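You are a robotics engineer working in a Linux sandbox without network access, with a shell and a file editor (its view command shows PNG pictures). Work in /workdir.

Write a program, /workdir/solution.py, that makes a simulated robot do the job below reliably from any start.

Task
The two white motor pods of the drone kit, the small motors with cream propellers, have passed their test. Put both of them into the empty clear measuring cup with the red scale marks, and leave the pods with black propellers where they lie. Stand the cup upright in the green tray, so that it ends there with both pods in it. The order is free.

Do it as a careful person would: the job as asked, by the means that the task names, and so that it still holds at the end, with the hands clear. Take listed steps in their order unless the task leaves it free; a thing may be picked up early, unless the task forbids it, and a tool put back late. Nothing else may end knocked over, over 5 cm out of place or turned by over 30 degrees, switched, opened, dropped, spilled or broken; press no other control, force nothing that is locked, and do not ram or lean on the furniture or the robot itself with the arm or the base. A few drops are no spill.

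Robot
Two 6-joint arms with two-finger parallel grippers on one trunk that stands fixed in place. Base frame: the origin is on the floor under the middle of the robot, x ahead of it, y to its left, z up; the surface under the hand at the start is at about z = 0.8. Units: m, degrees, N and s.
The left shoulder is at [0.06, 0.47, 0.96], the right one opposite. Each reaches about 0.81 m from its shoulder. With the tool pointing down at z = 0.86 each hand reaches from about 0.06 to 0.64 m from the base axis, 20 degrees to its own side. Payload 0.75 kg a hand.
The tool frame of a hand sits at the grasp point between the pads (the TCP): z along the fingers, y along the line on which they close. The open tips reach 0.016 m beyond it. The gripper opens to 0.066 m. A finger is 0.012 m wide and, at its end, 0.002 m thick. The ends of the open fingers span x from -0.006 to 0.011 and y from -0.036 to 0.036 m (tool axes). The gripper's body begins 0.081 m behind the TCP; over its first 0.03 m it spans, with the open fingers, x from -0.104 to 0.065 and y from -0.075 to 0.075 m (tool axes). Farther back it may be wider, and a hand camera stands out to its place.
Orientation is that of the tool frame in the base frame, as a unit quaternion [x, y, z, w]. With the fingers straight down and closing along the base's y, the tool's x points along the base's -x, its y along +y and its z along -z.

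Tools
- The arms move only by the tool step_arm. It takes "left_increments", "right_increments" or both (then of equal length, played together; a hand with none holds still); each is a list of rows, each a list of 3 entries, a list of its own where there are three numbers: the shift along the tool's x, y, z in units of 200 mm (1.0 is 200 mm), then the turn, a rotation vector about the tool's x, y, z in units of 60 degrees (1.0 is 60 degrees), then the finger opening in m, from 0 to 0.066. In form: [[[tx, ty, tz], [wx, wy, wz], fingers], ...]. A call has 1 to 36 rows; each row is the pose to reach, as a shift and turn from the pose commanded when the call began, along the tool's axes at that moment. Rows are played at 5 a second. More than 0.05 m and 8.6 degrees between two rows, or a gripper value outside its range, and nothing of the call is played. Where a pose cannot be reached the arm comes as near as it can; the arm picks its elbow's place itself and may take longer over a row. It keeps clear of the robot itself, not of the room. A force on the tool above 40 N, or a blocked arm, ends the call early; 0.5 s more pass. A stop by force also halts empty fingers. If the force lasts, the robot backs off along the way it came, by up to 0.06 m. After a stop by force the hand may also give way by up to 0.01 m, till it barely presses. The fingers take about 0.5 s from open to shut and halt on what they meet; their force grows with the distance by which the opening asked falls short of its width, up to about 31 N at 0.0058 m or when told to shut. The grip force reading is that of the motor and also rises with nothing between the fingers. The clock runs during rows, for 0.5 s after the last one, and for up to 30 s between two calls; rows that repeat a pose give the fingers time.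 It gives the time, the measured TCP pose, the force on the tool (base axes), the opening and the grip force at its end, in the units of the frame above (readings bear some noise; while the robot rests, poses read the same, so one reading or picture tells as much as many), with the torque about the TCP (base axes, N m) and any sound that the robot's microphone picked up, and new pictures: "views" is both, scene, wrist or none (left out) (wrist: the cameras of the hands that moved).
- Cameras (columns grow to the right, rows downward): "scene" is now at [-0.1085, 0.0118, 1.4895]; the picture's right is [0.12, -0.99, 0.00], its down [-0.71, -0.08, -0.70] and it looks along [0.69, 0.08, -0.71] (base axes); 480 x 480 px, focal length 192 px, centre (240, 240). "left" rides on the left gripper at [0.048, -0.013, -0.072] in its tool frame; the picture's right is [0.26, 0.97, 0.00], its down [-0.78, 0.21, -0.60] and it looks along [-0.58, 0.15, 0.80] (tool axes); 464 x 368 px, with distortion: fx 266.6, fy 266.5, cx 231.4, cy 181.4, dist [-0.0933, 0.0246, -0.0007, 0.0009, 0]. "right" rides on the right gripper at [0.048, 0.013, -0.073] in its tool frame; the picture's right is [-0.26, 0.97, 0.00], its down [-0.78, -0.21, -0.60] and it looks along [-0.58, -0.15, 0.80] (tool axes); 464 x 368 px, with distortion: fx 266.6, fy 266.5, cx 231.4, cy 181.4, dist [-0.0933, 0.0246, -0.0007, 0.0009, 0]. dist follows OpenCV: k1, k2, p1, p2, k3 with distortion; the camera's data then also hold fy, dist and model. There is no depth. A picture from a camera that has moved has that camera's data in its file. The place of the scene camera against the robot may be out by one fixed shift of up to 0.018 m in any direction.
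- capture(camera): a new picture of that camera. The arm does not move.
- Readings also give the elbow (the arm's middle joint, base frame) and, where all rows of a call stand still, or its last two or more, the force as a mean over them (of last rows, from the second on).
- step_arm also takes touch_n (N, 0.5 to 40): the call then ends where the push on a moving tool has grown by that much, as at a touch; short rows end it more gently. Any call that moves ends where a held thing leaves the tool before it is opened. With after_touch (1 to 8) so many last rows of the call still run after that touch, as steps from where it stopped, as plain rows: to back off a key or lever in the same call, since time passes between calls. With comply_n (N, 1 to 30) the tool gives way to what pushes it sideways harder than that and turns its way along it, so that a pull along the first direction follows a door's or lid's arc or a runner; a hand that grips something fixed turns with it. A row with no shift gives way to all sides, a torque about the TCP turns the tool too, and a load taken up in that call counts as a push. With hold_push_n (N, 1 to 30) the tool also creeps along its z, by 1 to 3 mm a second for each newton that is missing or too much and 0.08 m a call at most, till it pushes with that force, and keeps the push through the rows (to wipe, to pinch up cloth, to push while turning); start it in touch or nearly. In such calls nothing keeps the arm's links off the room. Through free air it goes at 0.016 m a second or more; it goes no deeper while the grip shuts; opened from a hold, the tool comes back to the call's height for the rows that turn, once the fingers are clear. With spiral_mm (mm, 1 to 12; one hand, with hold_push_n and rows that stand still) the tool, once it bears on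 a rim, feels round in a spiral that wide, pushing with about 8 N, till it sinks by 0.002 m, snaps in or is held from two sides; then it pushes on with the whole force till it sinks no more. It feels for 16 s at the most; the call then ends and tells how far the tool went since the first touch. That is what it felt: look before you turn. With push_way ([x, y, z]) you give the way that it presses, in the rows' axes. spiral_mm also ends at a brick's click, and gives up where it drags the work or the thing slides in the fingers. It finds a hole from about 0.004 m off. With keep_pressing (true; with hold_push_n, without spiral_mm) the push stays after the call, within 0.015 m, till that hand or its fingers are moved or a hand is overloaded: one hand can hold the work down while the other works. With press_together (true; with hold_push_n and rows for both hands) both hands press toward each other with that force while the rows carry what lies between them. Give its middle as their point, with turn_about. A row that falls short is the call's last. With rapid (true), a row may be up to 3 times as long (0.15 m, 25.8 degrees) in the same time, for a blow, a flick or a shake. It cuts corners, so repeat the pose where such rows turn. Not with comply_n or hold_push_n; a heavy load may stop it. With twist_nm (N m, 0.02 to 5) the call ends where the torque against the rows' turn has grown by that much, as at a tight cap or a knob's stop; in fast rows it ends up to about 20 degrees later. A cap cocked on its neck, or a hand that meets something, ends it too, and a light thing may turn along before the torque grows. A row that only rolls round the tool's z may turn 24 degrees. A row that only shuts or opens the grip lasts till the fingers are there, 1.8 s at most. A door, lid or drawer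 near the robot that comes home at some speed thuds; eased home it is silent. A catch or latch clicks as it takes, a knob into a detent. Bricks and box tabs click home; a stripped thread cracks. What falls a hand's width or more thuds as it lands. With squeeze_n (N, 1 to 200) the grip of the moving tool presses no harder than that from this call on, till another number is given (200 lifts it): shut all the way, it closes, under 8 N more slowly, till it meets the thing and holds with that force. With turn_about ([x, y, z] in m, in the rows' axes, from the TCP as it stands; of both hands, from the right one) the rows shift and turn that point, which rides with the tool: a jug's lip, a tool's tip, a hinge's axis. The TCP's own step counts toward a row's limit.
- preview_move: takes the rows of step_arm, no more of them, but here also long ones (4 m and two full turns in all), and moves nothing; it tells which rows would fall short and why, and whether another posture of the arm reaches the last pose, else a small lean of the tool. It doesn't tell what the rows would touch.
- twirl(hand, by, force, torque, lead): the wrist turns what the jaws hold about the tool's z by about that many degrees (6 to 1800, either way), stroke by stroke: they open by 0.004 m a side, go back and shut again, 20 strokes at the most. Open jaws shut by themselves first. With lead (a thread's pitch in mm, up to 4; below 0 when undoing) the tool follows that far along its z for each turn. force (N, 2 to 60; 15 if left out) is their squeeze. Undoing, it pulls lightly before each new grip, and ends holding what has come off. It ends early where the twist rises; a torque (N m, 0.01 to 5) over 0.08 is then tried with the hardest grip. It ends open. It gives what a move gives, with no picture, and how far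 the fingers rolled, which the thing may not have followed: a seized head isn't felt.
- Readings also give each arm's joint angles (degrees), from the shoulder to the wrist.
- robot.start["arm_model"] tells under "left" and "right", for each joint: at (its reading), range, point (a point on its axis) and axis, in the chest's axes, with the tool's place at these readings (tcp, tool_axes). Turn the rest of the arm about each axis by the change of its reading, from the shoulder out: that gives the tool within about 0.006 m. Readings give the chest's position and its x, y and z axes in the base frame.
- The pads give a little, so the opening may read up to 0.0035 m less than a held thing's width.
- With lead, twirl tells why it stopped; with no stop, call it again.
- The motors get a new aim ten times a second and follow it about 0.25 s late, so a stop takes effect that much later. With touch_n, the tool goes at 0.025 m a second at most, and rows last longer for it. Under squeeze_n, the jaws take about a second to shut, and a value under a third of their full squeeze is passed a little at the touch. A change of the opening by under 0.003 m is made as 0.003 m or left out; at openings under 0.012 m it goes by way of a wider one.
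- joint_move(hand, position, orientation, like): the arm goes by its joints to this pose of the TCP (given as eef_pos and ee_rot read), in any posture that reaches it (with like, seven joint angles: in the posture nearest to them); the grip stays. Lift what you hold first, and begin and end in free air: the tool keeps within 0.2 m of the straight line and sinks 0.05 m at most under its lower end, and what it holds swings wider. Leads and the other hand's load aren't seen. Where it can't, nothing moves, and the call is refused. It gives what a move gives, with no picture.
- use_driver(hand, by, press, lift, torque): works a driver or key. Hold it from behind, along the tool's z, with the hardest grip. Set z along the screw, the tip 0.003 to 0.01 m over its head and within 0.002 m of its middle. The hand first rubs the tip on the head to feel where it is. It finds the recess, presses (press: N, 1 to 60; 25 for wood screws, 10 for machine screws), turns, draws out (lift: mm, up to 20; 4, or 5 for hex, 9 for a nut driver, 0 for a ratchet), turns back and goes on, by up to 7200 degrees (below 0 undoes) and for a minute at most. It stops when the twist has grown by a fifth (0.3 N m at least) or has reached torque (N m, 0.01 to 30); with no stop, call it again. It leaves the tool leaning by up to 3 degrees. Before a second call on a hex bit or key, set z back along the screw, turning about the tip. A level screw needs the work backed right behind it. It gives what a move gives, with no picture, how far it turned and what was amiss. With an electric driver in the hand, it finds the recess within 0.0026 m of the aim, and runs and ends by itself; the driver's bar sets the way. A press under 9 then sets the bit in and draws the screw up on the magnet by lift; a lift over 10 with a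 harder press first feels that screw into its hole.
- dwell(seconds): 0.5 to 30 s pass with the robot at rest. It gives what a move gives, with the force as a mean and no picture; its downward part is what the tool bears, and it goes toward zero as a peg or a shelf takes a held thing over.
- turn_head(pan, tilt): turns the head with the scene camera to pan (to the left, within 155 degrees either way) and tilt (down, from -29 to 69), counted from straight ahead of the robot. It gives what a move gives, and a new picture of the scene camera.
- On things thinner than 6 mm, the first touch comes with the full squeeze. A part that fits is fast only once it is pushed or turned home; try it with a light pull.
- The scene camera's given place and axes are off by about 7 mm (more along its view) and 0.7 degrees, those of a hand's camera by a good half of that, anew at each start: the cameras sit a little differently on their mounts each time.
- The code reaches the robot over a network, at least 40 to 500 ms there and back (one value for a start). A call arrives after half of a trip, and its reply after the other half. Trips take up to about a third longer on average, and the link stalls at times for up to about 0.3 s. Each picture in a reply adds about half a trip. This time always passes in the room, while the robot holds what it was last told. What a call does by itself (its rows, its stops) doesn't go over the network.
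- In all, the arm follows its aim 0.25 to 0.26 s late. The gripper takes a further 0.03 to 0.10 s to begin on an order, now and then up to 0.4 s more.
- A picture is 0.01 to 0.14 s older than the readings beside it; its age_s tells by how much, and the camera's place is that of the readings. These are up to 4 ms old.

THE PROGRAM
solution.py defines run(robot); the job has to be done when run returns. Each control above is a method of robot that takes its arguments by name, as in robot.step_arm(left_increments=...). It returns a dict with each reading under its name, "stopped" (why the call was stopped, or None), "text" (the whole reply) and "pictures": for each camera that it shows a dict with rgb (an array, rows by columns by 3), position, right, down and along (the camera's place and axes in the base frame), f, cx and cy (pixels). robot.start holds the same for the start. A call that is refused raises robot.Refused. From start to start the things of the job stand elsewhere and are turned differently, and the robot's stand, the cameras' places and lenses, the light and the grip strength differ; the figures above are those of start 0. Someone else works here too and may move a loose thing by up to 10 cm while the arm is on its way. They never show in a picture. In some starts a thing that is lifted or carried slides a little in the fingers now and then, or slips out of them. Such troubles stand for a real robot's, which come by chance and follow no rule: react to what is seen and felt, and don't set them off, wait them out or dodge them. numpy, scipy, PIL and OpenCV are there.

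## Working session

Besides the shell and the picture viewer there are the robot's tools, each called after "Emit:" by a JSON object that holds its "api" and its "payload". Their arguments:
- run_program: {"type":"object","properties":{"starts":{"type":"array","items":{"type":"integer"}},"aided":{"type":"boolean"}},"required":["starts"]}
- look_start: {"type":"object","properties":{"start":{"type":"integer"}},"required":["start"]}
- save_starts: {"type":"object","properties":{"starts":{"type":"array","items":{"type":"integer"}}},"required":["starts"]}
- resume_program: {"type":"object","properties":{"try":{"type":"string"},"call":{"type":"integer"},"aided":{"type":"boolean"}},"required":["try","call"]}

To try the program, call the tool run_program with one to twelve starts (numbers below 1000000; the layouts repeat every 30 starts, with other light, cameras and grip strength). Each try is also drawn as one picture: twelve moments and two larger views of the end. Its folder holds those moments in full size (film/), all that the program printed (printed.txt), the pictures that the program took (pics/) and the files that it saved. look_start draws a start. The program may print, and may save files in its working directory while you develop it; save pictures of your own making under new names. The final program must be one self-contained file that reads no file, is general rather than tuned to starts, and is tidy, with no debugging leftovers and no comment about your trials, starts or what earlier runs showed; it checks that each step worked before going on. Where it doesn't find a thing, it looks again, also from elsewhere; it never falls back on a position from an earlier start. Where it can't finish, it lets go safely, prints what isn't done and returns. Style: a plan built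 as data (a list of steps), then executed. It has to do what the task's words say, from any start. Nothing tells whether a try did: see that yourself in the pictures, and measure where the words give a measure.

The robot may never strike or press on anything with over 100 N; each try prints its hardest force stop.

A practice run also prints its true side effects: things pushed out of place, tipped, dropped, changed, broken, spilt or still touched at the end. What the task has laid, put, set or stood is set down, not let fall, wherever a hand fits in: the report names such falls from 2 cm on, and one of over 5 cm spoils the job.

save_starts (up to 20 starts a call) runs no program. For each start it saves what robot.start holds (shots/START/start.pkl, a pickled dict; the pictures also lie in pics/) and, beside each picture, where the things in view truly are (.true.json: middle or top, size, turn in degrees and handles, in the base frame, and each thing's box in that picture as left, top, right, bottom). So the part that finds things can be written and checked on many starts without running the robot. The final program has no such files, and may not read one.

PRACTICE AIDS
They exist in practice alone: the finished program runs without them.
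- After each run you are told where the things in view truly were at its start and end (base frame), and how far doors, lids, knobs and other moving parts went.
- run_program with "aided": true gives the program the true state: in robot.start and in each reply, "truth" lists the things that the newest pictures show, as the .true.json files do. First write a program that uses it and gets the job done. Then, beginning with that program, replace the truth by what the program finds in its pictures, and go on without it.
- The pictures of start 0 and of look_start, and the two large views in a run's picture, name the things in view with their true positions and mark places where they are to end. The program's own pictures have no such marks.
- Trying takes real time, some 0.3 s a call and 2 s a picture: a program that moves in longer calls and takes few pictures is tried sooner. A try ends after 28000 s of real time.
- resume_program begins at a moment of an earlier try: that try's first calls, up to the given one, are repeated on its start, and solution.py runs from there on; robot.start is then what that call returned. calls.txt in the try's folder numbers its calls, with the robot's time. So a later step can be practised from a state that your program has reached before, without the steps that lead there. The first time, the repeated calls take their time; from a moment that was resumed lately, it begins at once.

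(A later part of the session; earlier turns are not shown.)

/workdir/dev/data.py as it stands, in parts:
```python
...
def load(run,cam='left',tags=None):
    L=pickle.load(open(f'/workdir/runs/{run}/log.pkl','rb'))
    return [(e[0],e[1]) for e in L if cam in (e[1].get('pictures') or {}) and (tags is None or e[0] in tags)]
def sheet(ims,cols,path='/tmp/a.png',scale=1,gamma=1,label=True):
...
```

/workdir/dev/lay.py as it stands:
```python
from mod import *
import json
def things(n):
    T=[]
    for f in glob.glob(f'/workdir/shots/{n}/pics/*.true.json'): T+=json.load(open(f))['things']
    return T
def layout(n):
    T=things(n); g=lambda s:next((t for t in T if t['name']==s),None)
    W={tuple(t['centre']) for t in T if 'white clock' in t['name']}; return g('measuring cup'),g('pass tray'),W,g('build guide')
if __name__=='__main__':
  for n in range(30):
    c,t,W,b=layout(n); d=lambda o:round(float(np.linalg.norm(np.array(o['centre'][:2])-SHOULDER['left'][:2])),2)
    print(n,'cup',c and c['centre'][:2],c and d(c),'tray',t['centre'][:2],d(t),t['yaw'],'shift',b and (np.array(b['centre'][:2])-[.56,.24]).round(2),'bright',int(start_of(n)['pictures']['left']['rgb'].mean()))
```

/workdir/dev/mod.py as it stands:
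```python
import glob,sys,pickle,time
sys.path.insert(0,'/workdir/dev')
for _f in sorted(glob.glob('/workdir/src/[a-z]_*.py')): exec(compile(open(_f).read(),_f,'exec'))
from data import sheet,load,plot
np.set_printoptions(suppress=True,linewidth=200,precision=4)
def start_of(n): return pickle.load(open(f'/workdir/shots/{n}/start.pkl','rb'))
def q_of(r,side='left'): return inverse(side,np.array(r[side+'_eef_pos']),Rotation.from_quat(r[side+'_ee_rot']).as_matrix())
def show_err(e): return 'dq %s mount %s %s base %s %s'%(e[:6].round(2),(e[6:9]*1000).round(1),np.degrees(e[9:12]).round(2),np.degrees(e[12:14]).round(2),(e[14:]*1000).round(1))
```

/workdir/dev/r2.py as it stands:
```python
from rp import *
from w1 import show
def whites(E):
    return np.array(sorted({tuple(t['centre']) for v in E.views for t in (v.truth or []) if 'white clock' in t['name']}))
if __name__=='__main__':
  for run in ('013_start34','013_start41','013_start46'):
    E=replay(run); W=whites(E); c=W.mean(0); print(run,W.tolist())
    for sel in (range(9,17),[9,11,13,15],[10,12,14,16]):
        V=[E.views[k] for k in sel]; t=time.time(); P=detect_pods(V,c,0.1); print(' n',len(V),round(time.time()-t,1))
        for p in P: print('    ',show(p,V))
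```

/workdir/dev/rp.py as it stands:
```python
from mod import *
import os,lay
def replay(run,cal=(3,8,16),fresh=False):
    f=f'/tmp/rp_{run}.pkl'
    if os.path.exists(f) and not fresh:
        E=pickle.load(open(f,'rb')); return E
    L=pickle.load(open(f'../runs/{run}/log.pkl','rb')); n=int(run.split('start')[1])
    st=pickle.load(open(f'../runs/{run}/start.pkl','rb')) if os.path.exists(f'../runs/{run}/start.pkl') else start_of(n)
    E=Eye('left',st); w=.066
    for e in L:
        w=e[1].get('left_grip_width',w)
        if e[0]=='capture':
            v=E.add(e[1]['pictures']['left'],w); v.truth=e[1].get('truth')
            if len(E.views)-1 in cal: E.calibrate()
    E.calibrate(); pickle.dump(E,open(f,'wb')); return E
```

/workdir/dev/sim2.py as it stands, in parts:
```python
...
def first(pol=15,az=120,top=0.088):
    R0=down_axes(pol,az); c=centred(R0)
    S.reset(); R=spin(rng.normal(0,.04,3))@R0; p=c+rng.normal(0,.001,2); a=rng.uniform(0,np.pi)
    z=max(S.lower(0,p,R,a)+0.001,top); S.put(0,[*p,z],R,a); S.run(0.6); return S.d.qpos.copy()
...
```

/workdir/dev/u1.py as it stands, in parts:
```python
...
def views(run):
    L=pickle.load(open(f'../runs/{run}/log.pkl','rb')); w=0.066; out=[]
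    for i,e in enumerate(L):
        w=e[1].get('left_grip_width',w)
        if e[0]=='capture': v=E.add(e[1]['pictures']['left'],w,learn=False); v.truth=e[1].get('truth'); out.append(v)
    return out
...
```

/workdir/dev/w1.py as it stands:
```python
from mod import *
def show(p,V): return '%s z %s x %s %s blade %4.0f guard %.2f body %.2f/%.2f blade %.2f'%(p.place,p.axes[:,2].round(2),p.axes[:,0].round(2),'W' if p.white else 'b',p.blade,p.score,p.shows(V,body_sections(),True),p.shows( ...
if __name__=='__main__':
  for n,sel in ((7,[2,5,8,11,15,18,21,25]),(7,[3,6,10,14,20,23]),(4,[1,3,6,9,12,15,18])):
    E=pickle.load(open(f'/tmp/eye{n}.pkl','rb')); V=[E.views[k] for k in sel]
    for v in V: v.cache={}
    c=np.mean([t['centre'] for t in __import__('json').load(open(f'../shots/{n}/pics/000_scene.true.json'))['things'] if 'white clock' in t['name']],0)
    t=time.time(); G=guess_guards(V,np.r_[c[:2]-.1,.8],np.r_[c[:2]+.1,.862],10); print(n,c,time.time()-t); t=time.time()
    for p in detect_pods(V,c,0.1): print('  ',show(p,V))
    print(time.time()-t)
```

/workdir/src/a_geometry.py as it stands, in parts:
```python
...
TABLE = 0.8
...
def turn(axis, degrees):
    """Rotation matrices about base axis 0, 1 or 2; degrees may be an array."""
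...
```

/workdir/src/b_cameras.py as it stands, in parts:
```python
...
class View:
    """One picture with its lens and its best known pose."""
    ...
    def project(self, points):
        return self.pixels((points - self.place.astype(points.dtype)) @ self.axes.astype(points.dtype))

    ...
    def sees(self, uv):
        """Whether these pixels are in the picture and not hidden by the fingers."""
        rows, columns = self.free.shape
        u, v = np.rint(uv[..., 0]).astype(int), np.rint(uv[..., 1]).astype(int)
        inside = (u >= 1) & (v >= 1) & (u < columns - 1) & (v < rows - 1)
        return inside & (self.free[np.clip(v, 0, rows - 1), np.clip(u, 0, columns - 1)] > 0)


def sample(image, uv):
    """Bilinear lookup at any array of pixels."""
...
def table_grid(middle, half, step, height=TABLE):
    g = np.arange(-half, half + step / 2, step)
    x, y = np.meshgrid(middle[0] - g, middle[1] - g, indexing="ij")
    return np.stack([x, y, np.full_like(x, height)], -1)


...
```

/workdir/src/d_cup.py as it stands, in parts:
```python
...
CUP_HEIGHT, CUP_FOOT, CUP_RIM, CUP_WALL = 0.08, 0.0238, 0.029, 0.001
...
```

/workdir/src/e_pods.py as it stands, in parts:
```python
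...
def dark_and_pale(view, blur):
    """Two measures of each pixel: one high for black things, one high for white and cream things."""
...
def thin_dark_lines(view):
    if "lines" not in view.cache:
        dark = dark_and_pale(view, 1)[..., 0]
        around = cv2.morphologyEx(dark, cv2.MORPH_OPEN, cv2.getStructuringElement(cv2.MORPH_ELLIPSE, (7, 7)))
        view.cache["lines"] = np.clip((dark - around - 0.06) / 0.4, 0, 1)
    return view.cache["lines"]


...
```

View /tmp/a.png

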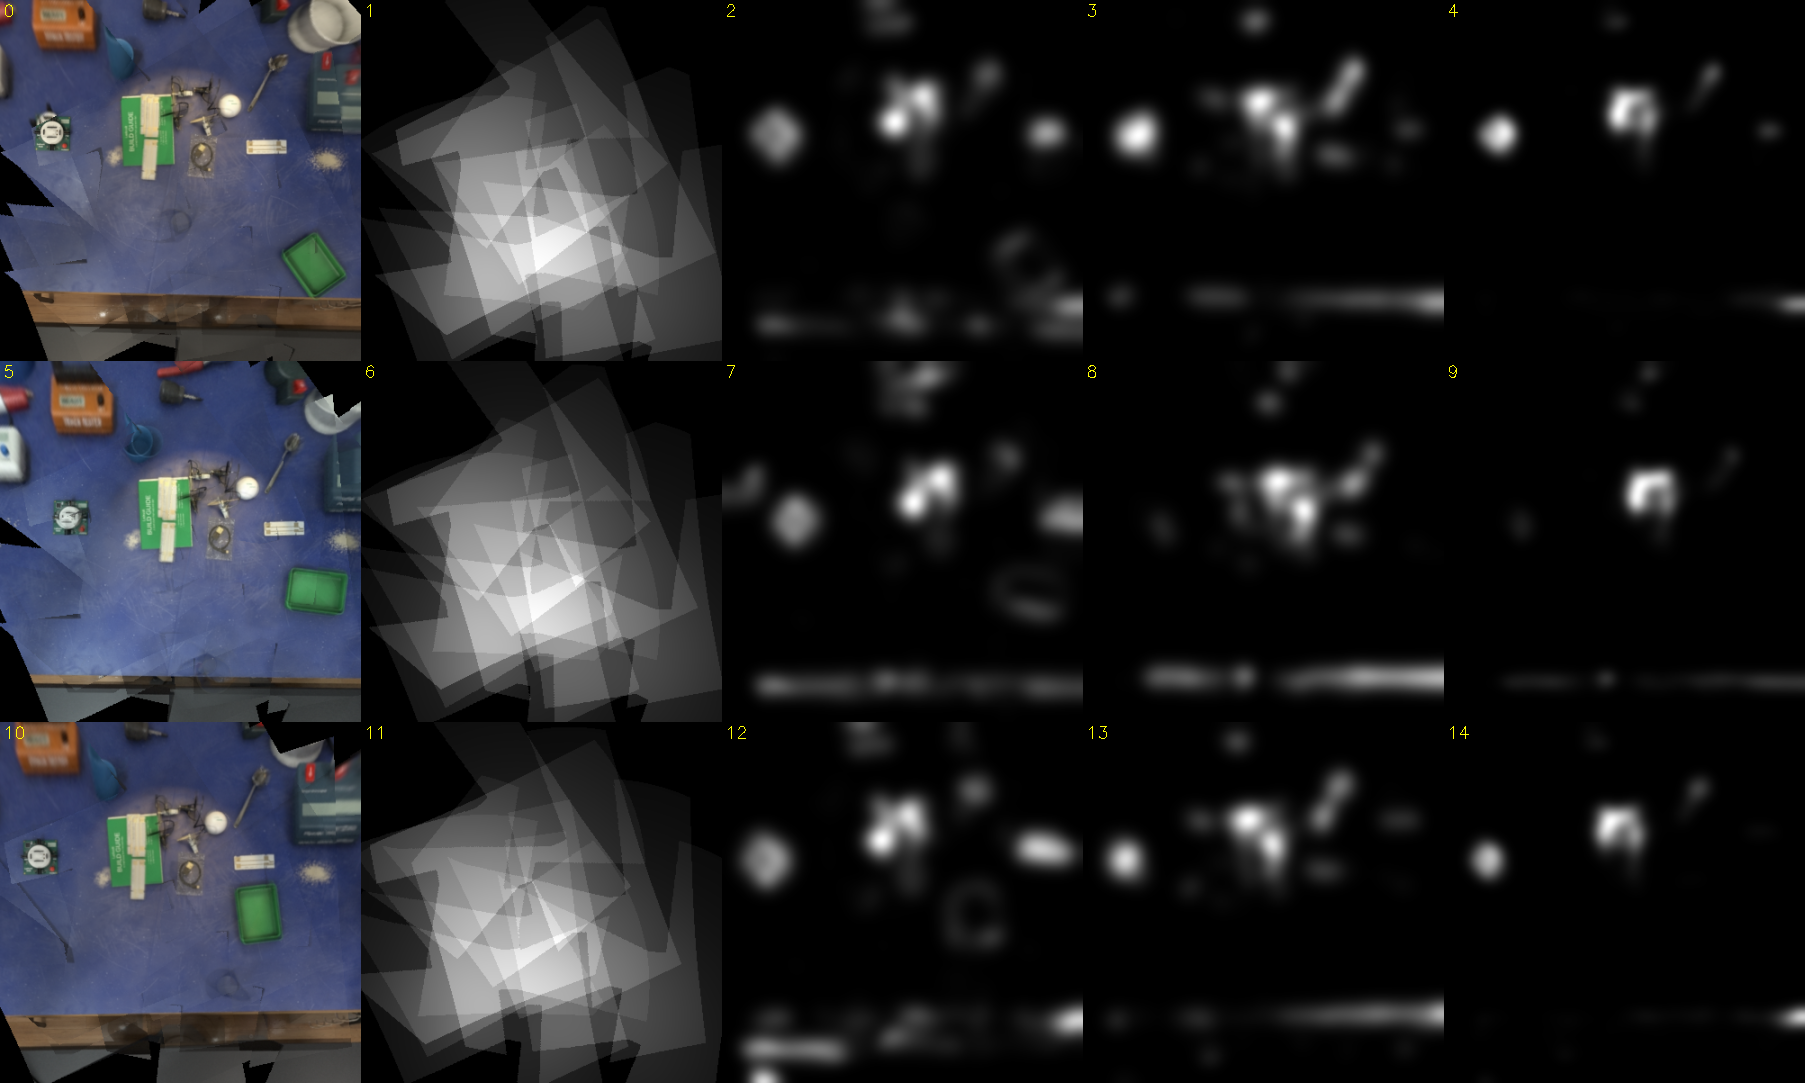

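```bash
cd /workdir/dev; python - <<'EOF'
from mod import *
ims=[];lab=[]
for r in ('011_start7','012_start7'):
    L=pickle.load(open(f'../runs/{r}/log.pkl','rb'))
    for i,e in enumerate(L):
        for c,p in (e[1].get('pictures') or {}).items():
            if c=='left': ims.append(p['rgb']); lab.append(f'{r[:3]} {i+1}')
sheet(ims[:20],5,label=lab,gamma=.75,scale=.8)
EOF
cat ../runs/012_start7/out.txt | cut -c1-220 | grep -v "^    " | head -20
```

```text
100 [ 14.  47.  74.  40. 119. 120.]
120 [  7.  38.  93.  49. 105. 122.]
140 [  2.  29. 111.  59.  91. 121.]
160 [ -1.  20. 128.  73.  78. 117.]
180 [  0.  12. 145.  95.  68. 110.]
200 [ 12.   5. 158. 130.  60.  98.]
220 [  39.    3.  164. -176.   58.   84.]
240 [  64.    6.  156. -126.   61.   70.]
260 [ 73.  13. 142. -93.  68.  59.]
280 [ 74.  22. 125. -73.  79.  51.]
300 [ 70.  31. 107. -59.  91.  47.]
320 [ 64.  40.  89. -50. 105.  46.]
340 [ 58.  48.  71. -41. 119.  47.]
insert [0.3534 0.2901 0.8968] [-0.1083 -0.9317 -0.3468] [ -1.1146  19.7987 128.4015  73.2219  78.3215 117.073 ]
6 low [0.3525 0.2896 0.9213] ('err', array([-1. , -0.5, -0.5]), 0.3) w 0.0025 29.0 F [2.1, 1.0, 5.2] q [ -1.  15. 128.  72.  80. 121.]
7 low [0.3524 0.2897 0.9059] ('err', array([-1. , -0.3,  1.1]), 0.3) w 0.0025 29.2 F [0.8, 0.4, 5.7] q [ -1.  18. 128.  73.  79. 119.]
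8 low [0.3536 0.2895 0.897 ] ('err', array([ 0.1, -0.5,  0.2]), 0.5) w 0.0022 29.5 F [-0.9, -0.3, 6.3] q [ -1.  20. 129.  74.  78. 117.]
resume here 24 [29.449869530882104, -7.369630550154227, 122.6940677739281, 4.853142809851001, 39.79311958359776, -156.28556136997338]
```

View /tmp/a.png

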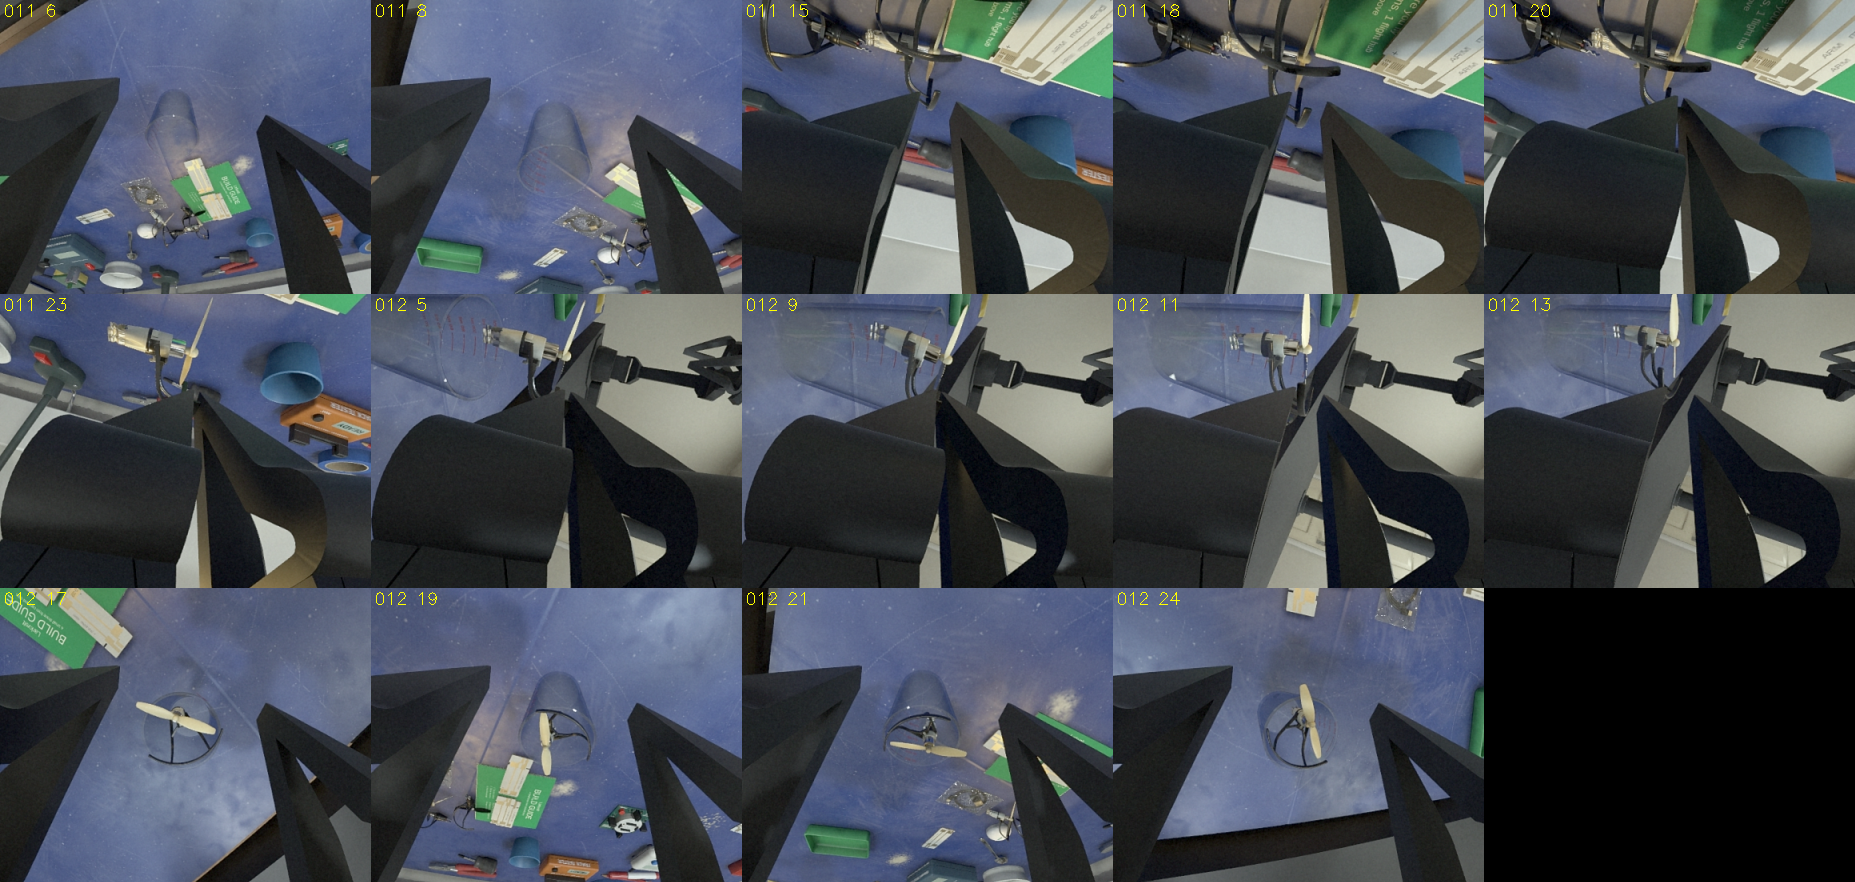

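```bash
cd /workdir/dev; cat > ../src/f_bench.py <<'EOF'


# ---------------------------------------------------------------- searching the bench

TRAY_SIZE, TRAY_HEIGHT, TRAY_FLOOR = np.array([0.12, 0.085]), 0.022, 0.003


def mosaic(views, grid, measure):
    """Weighted sum over the views of a measure of their pixels at each point of a grid, and the sum of the weights."""
    total, seen = 0.0, 0.0
    for view in views:
        uv, offset = view.project(grid), grid - view.place
        distance = np.linalg.norm(offset, axis=-1)
        weight = view.sees(uv) * (offset @ view.axes[:, 2] > 0.3 * distance) * (offset[..., 2] / distance) ** 4
        total, seen = total + sample(measure(view).astype(np.float32), uv) * weight, seen + weight
    return total, seen


def small_cream_things(view):
    r, g, b = np.moveaxis(view.rgb.astype(np.float32) + 5, -1, 0)
    pale = dark_and_pale(view, 1)[..., 1]
    small = pale - cv2.morphologyEx(pale, cv2.MORPH_OPEN, cv2.getStructuringElement(cv2.MORPH_ELLIPSE, (13, 13)))
    return np.clip(small / 0.6 - 0.4, 0, 1) * (r > b) * (r < 1.5 * g) * (g < 1.1 * r)


def thin_black_things(view):
    return thin_dark_lines(view) * np.clip(2 - view.rgb.max(-1) / 45, 0, 1)


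def likely_pod_spots(views, middle, half):
    """Places where thin black and small cream things lie together, likeliest first."""
    grid, promise = table_grid(middle, half, 0.002, TABLE + 0.02), 1.0
    for measure in (thin_black_things, small_cream_things):
        total, seen = (cv2.GaussianBlur(a, (0, 0), 10) for a in mosaic(views, grid, measure))
        promise = promise * total / (seen + 0.1)
    promise = cv2.GaussianBlur(promise, (0, 0), 14)
    peaks = (promise == ndimage.maximum_filter(promise, 41)) & (promise > 0)
    return list(grid[peaks][np.argsort(-promise[peaks])])


def green_things(view):
    r, g, b = np.moveaxis(view.rgb.astype(np.float32) + 4, -1, 0)
    return np.clip((np.minimum(g / r - 0.1, g / b) - 1.05) / 0.15, 0, 1)


class Tray:
    def __init__(self, place, yaw, score):
        self.place, self.yaw, self.score = place, yaw, score

    def spare(self, cup):
        """Gap between the foot of a cup at this place and the nearest wall (below zero: not inside)."""
        local = (cup - self.place) @ turn(2, self.yaw)
        return (TRAY_SIZE / 2 - 0.003 - np.abs(local[:2])).min() - CUP_FOOT

    def balls(self):
        edge = np.linspace(-0.5, 0.5, 13)
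        rim = np.concatenate([np.c_[edge, 0 * edge + side][:, ::order] for side in (-0.5, 0.5) for order in (1, -1)])
        local = np.c_[rim * TRAY_SIZE, np.full(len(rim), TRAY_HEIGHT - 0.002)]
        return np.c_[self.place + local @ turn(2, self.yaw).T, np.full(len(rim), 0.002)]


def locate_tray(views, near, half):
    """The best place within a square for a green rectangle of the tray's size with nothing green around it."""
    grid = table_grid(near, half + 0.09, 0.002, TABLE + 0.6 * TRAY_HEIGHT)
    green, seen = mosaic(views, grid, green_things)
    green, seen = green / (seen + 0.02), seen / (seen + 0.02)
    patch, scores, yaws = table_grid(np.zeros(2), 0.09, 0.002), [], np.arange(0, 180, 3)
    for yaw in yaws:
        beyond = (np.abs(patch @ turn(2, yaw))[..., :2] - TRAY_SIZE / 2).max(-1)
        shares = []
        for band in (beyond < 0) & (beyond > -0.02), (beyond > 0) & (beyond < 0.014):
            total, count = (cv2.filter2D(a, -1, band / band.sum())[45:-45, 45:-45] for a in (green, seen))
            shares.append(total / np.maximum(count, 0.5))
        scores.append(shares[0] - shares[1])
    scores = np.array(scores)
    best = np.unravel_index(scores.argmax(), scores.shape)[0]
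    weight = np.maximum(scores[best] - scores.max() + 0.04, 0)
    place = np.average(grid[45:-45, 45:-45].reshape(-1, 3), 0, weight.ravel())
    return Tray(np.r_[place[:2], TABLE], float(yaws[best]), float(scores.max()))
EOF
cat > r6.py <<'EOF'
from rp import *
from r2 import whites
import lay
for run in ('013_start34','013_start41','013_start46'):
    E=replay(run); c=whites(E).mean(0); V=E.views[:9]
    for v in E.views: v.cache={}
    t=time.time(); print(run,c,np.array(likely_pod_spots(V,[.5,.1],.4)[:4])[:,:2].round(2).tolist(),time.time()-t)
    T=[t for v in V for t in v.truth if t['name']=='pass tray'][0]; t=time.time(); r=locate_tray(V,[.45,0],.35); print('   ',T['centre'],T['yaw'],r.place,r.yaw,r.score,time.time()-t)
for n in range(30):
    T=lay.layout(n)[1]
    if T is None: print(n,'unseen'); continue
    r=locate_tray([View(start_of(n)['pictures']['scene'])],[.45,0],.3); print(n,((r.place-T['centre'])[:2]*1000).round(0),round((r.yaw-T['yaw']+90)%180-90),round(r.score,2),end=' | ')
EOF
python r6.py
```

```text
013_start34 [0.666  0.0855 0.818 ] [[0.66, 0.09], [0.61, 0.38], [0.22, -0.3], [0.73, -0.09]] 0.499985933303833
    [0.319, -0.179, 0.811] 36.0 [ 0.3102 -0.1907  0.8   ] 36.0 0.7952678542288762 2.6277787685394287
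013_start41 [0.616  0.0355 0.818 ] [[0.62, 0.05], [0.19, -0.25], [0.9, 0.04], [0.19, 0.28]] 0.507753849029541
    [0.388, -0.19, 0.811] -97.0 [ 0.3855 -0.195   0.8   ] 84.0 0.8034938901812543 2.6116015911102295
013_start46 [0.666  0.0855 0.818 ] [[0.67, 0.12], [0.24, -0.3], [0.6, 0.4], [0.74, -0.06]] 0.5027532577514648
    [0.463, -0.077, 0.811] -174.0 [ 0.4717 -0.0694  0.8   ] 6.0 0.8252135173478994 2.597236156463623
0 [  5. -10.] 0 0.86 | 1 [14.  5.] 1 0.77 | 2 [7. 3.] -1 0.8 | 3 [26. -5.] -1 0.68 | 4 [ 2. 14.] 0 0.78 | 5 [11.  1.] -1 0.76 | 6 [15. -4.] -1 0.75 | 7 [-4. 21.] 0 0.82 | 8 [14.  3.] -1 0.77 | 9 [-12.   5.] -1 0.85 | 10 [27.  4.] -1 0.78 | 11 [-2. -0.] 1 0.74 | 12 [5. 5.] 2 0.74 | 13 [ 7. -6.] 2 0.73 | 14 [  7. -10.] 1 0.81 | 15 [11. 10.] 1 0.81 | 16 [ -9. -11.] 0 0.83 | 17 [22.  3.] 1 0.8 | 18 [15. -4.] -1 0.81 | 19 [10. -0.] 1 0.78 | 20 [-2. -2.] 1 0.81 | 21 unseen
22 [17.  4.] 3 0.84 | 23 [-7. 20.] -1 0.86 | 24 [18. 10.] 0 0.8 | 25 [13. -8.] 2 0.8 | 26 [7. 6.] -1 0.74 | 27 [  5. -12.] -1 0.79 | 28 [11. 15.] 2 0.86 | 29 [5. 1.] 2 0.81 | 
```

```bash
cd /workdir/dev; grep -h STOPPED ../runs/*/out.txt | cut -c1-300 | head; python - <<'EOF'
from mod import *
L=pickle.load(open('../runs/011_start7/log.pkl','rb'))
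print([e[1].get('left_grip_width') for e in L]); print(L[20][1]['text'][:900]); 
s=start_of(7); print([ (m) for m in s['arm_model']['left']['range']] if 'range' in s['arm_model']['left'] else s['arm_model']['left'].keys()); print([k for k in s])
EOF
```

```text
STOPPED 61 stopped in row 3 (left hand): the force on the tool passed its limit at 47 N (the readings are from after the stop); the commanded pose is now the measured one
STOPPED 29 stopped in row 8 (left hand): the force on the tool passed its limit at 40 N (the readings are from after the stop); the commanded pose is now the measured one
STOPPED 31 stopped in row 3 (left hand): the force on the tool passed its limit at 40 N (the readings are from after the stop); the commanded pose is now the measured one
STOPPED 35 stopped in row 12 (left hand): the force on the tool passed its limit at 40 N (the readings are from after the stop); the commanded pose is now the measured one
[0.0661, 0.0661, 0.0661, 0.0661, 0.0661, None, 0.0661, None, 0.0158, 0.0158, 0.0158, 0.0158, 0.0158, 0.0158, None, 0.0158, 0.0158, None, 0.0025, None, 0.0025, 0.0025, None]
t: 38.1
left_eef_pos: [0.6357, 0.2002, 0.8588]
left_ee_rot: [-0.035, 0.951, -0.036, 0.306]
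left_ft_force: [1.8, -0.7, -8.5]
left_mean force: [-0.89, 0.13, -8.61]
left_moment: [-0.17, -0.29, -0.15]
left_grip_width: 0.0025
left_finger_force: 28.9
left_joint angles: [29.6, 43.8, 0.0, 68.8, -24.4, 36.7, 49.5]
left_elbow: [0.2781, 0.3461, 1.1351]
right_eef_pos: [0.288, -0.0401, 1.0658]
right_ee_rot: [0.0, 1.0, -0.008, -0.003]
right_ft_force: [-1.4, -1.9, -0.8]
right_mean force: [-0.85, -1.79, -0.54]
right_moment: [0.02, -0.02, 0.0]
right_grip_width: 0.0661
right_finger_force: 0.0
right_joint angles: [62.1, 29.4, 0.0, 46.4, 0.0, 105.1, 62.0]
right_elbow: [0.1528, -0.294, 1.1921]
left joints allow a turn about the tool's z of: [220.0, -120.0]
chest position: [-0.0, -0.0001, 0.9599]
chest axes: [[1.0, 0.0, 0.0], [0.0, 1.0, 0.0], [0.0, 0.0, 1.0]]
head pan, tilt: [3.4, 56.3]
[[-175.0, 175.0], [-104.0, 70.0], [0.0, 0.0], [2.0, 178.0], [-175.0, 175.0], [-105.0, 126.0], [-175.0, 175.0]]
['stopped', 'text', 't', 'left_eef_pos', 'left_ee_rot', 'left_ft_force', 'left_moment', 'left_grip_width', 'left_finger_force', 'left_joint angles', 'left_elbow', 'right_eef_pos', 'right_ee_rot', 'right_ft_force', 'right_moment', 'right_grip_width', 'right_finger_force', 'right_joint angles', 'right_elbow', 'chest position', 'chest axes', 'head pan, tilt', 'pictures', 'arm_model']
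```

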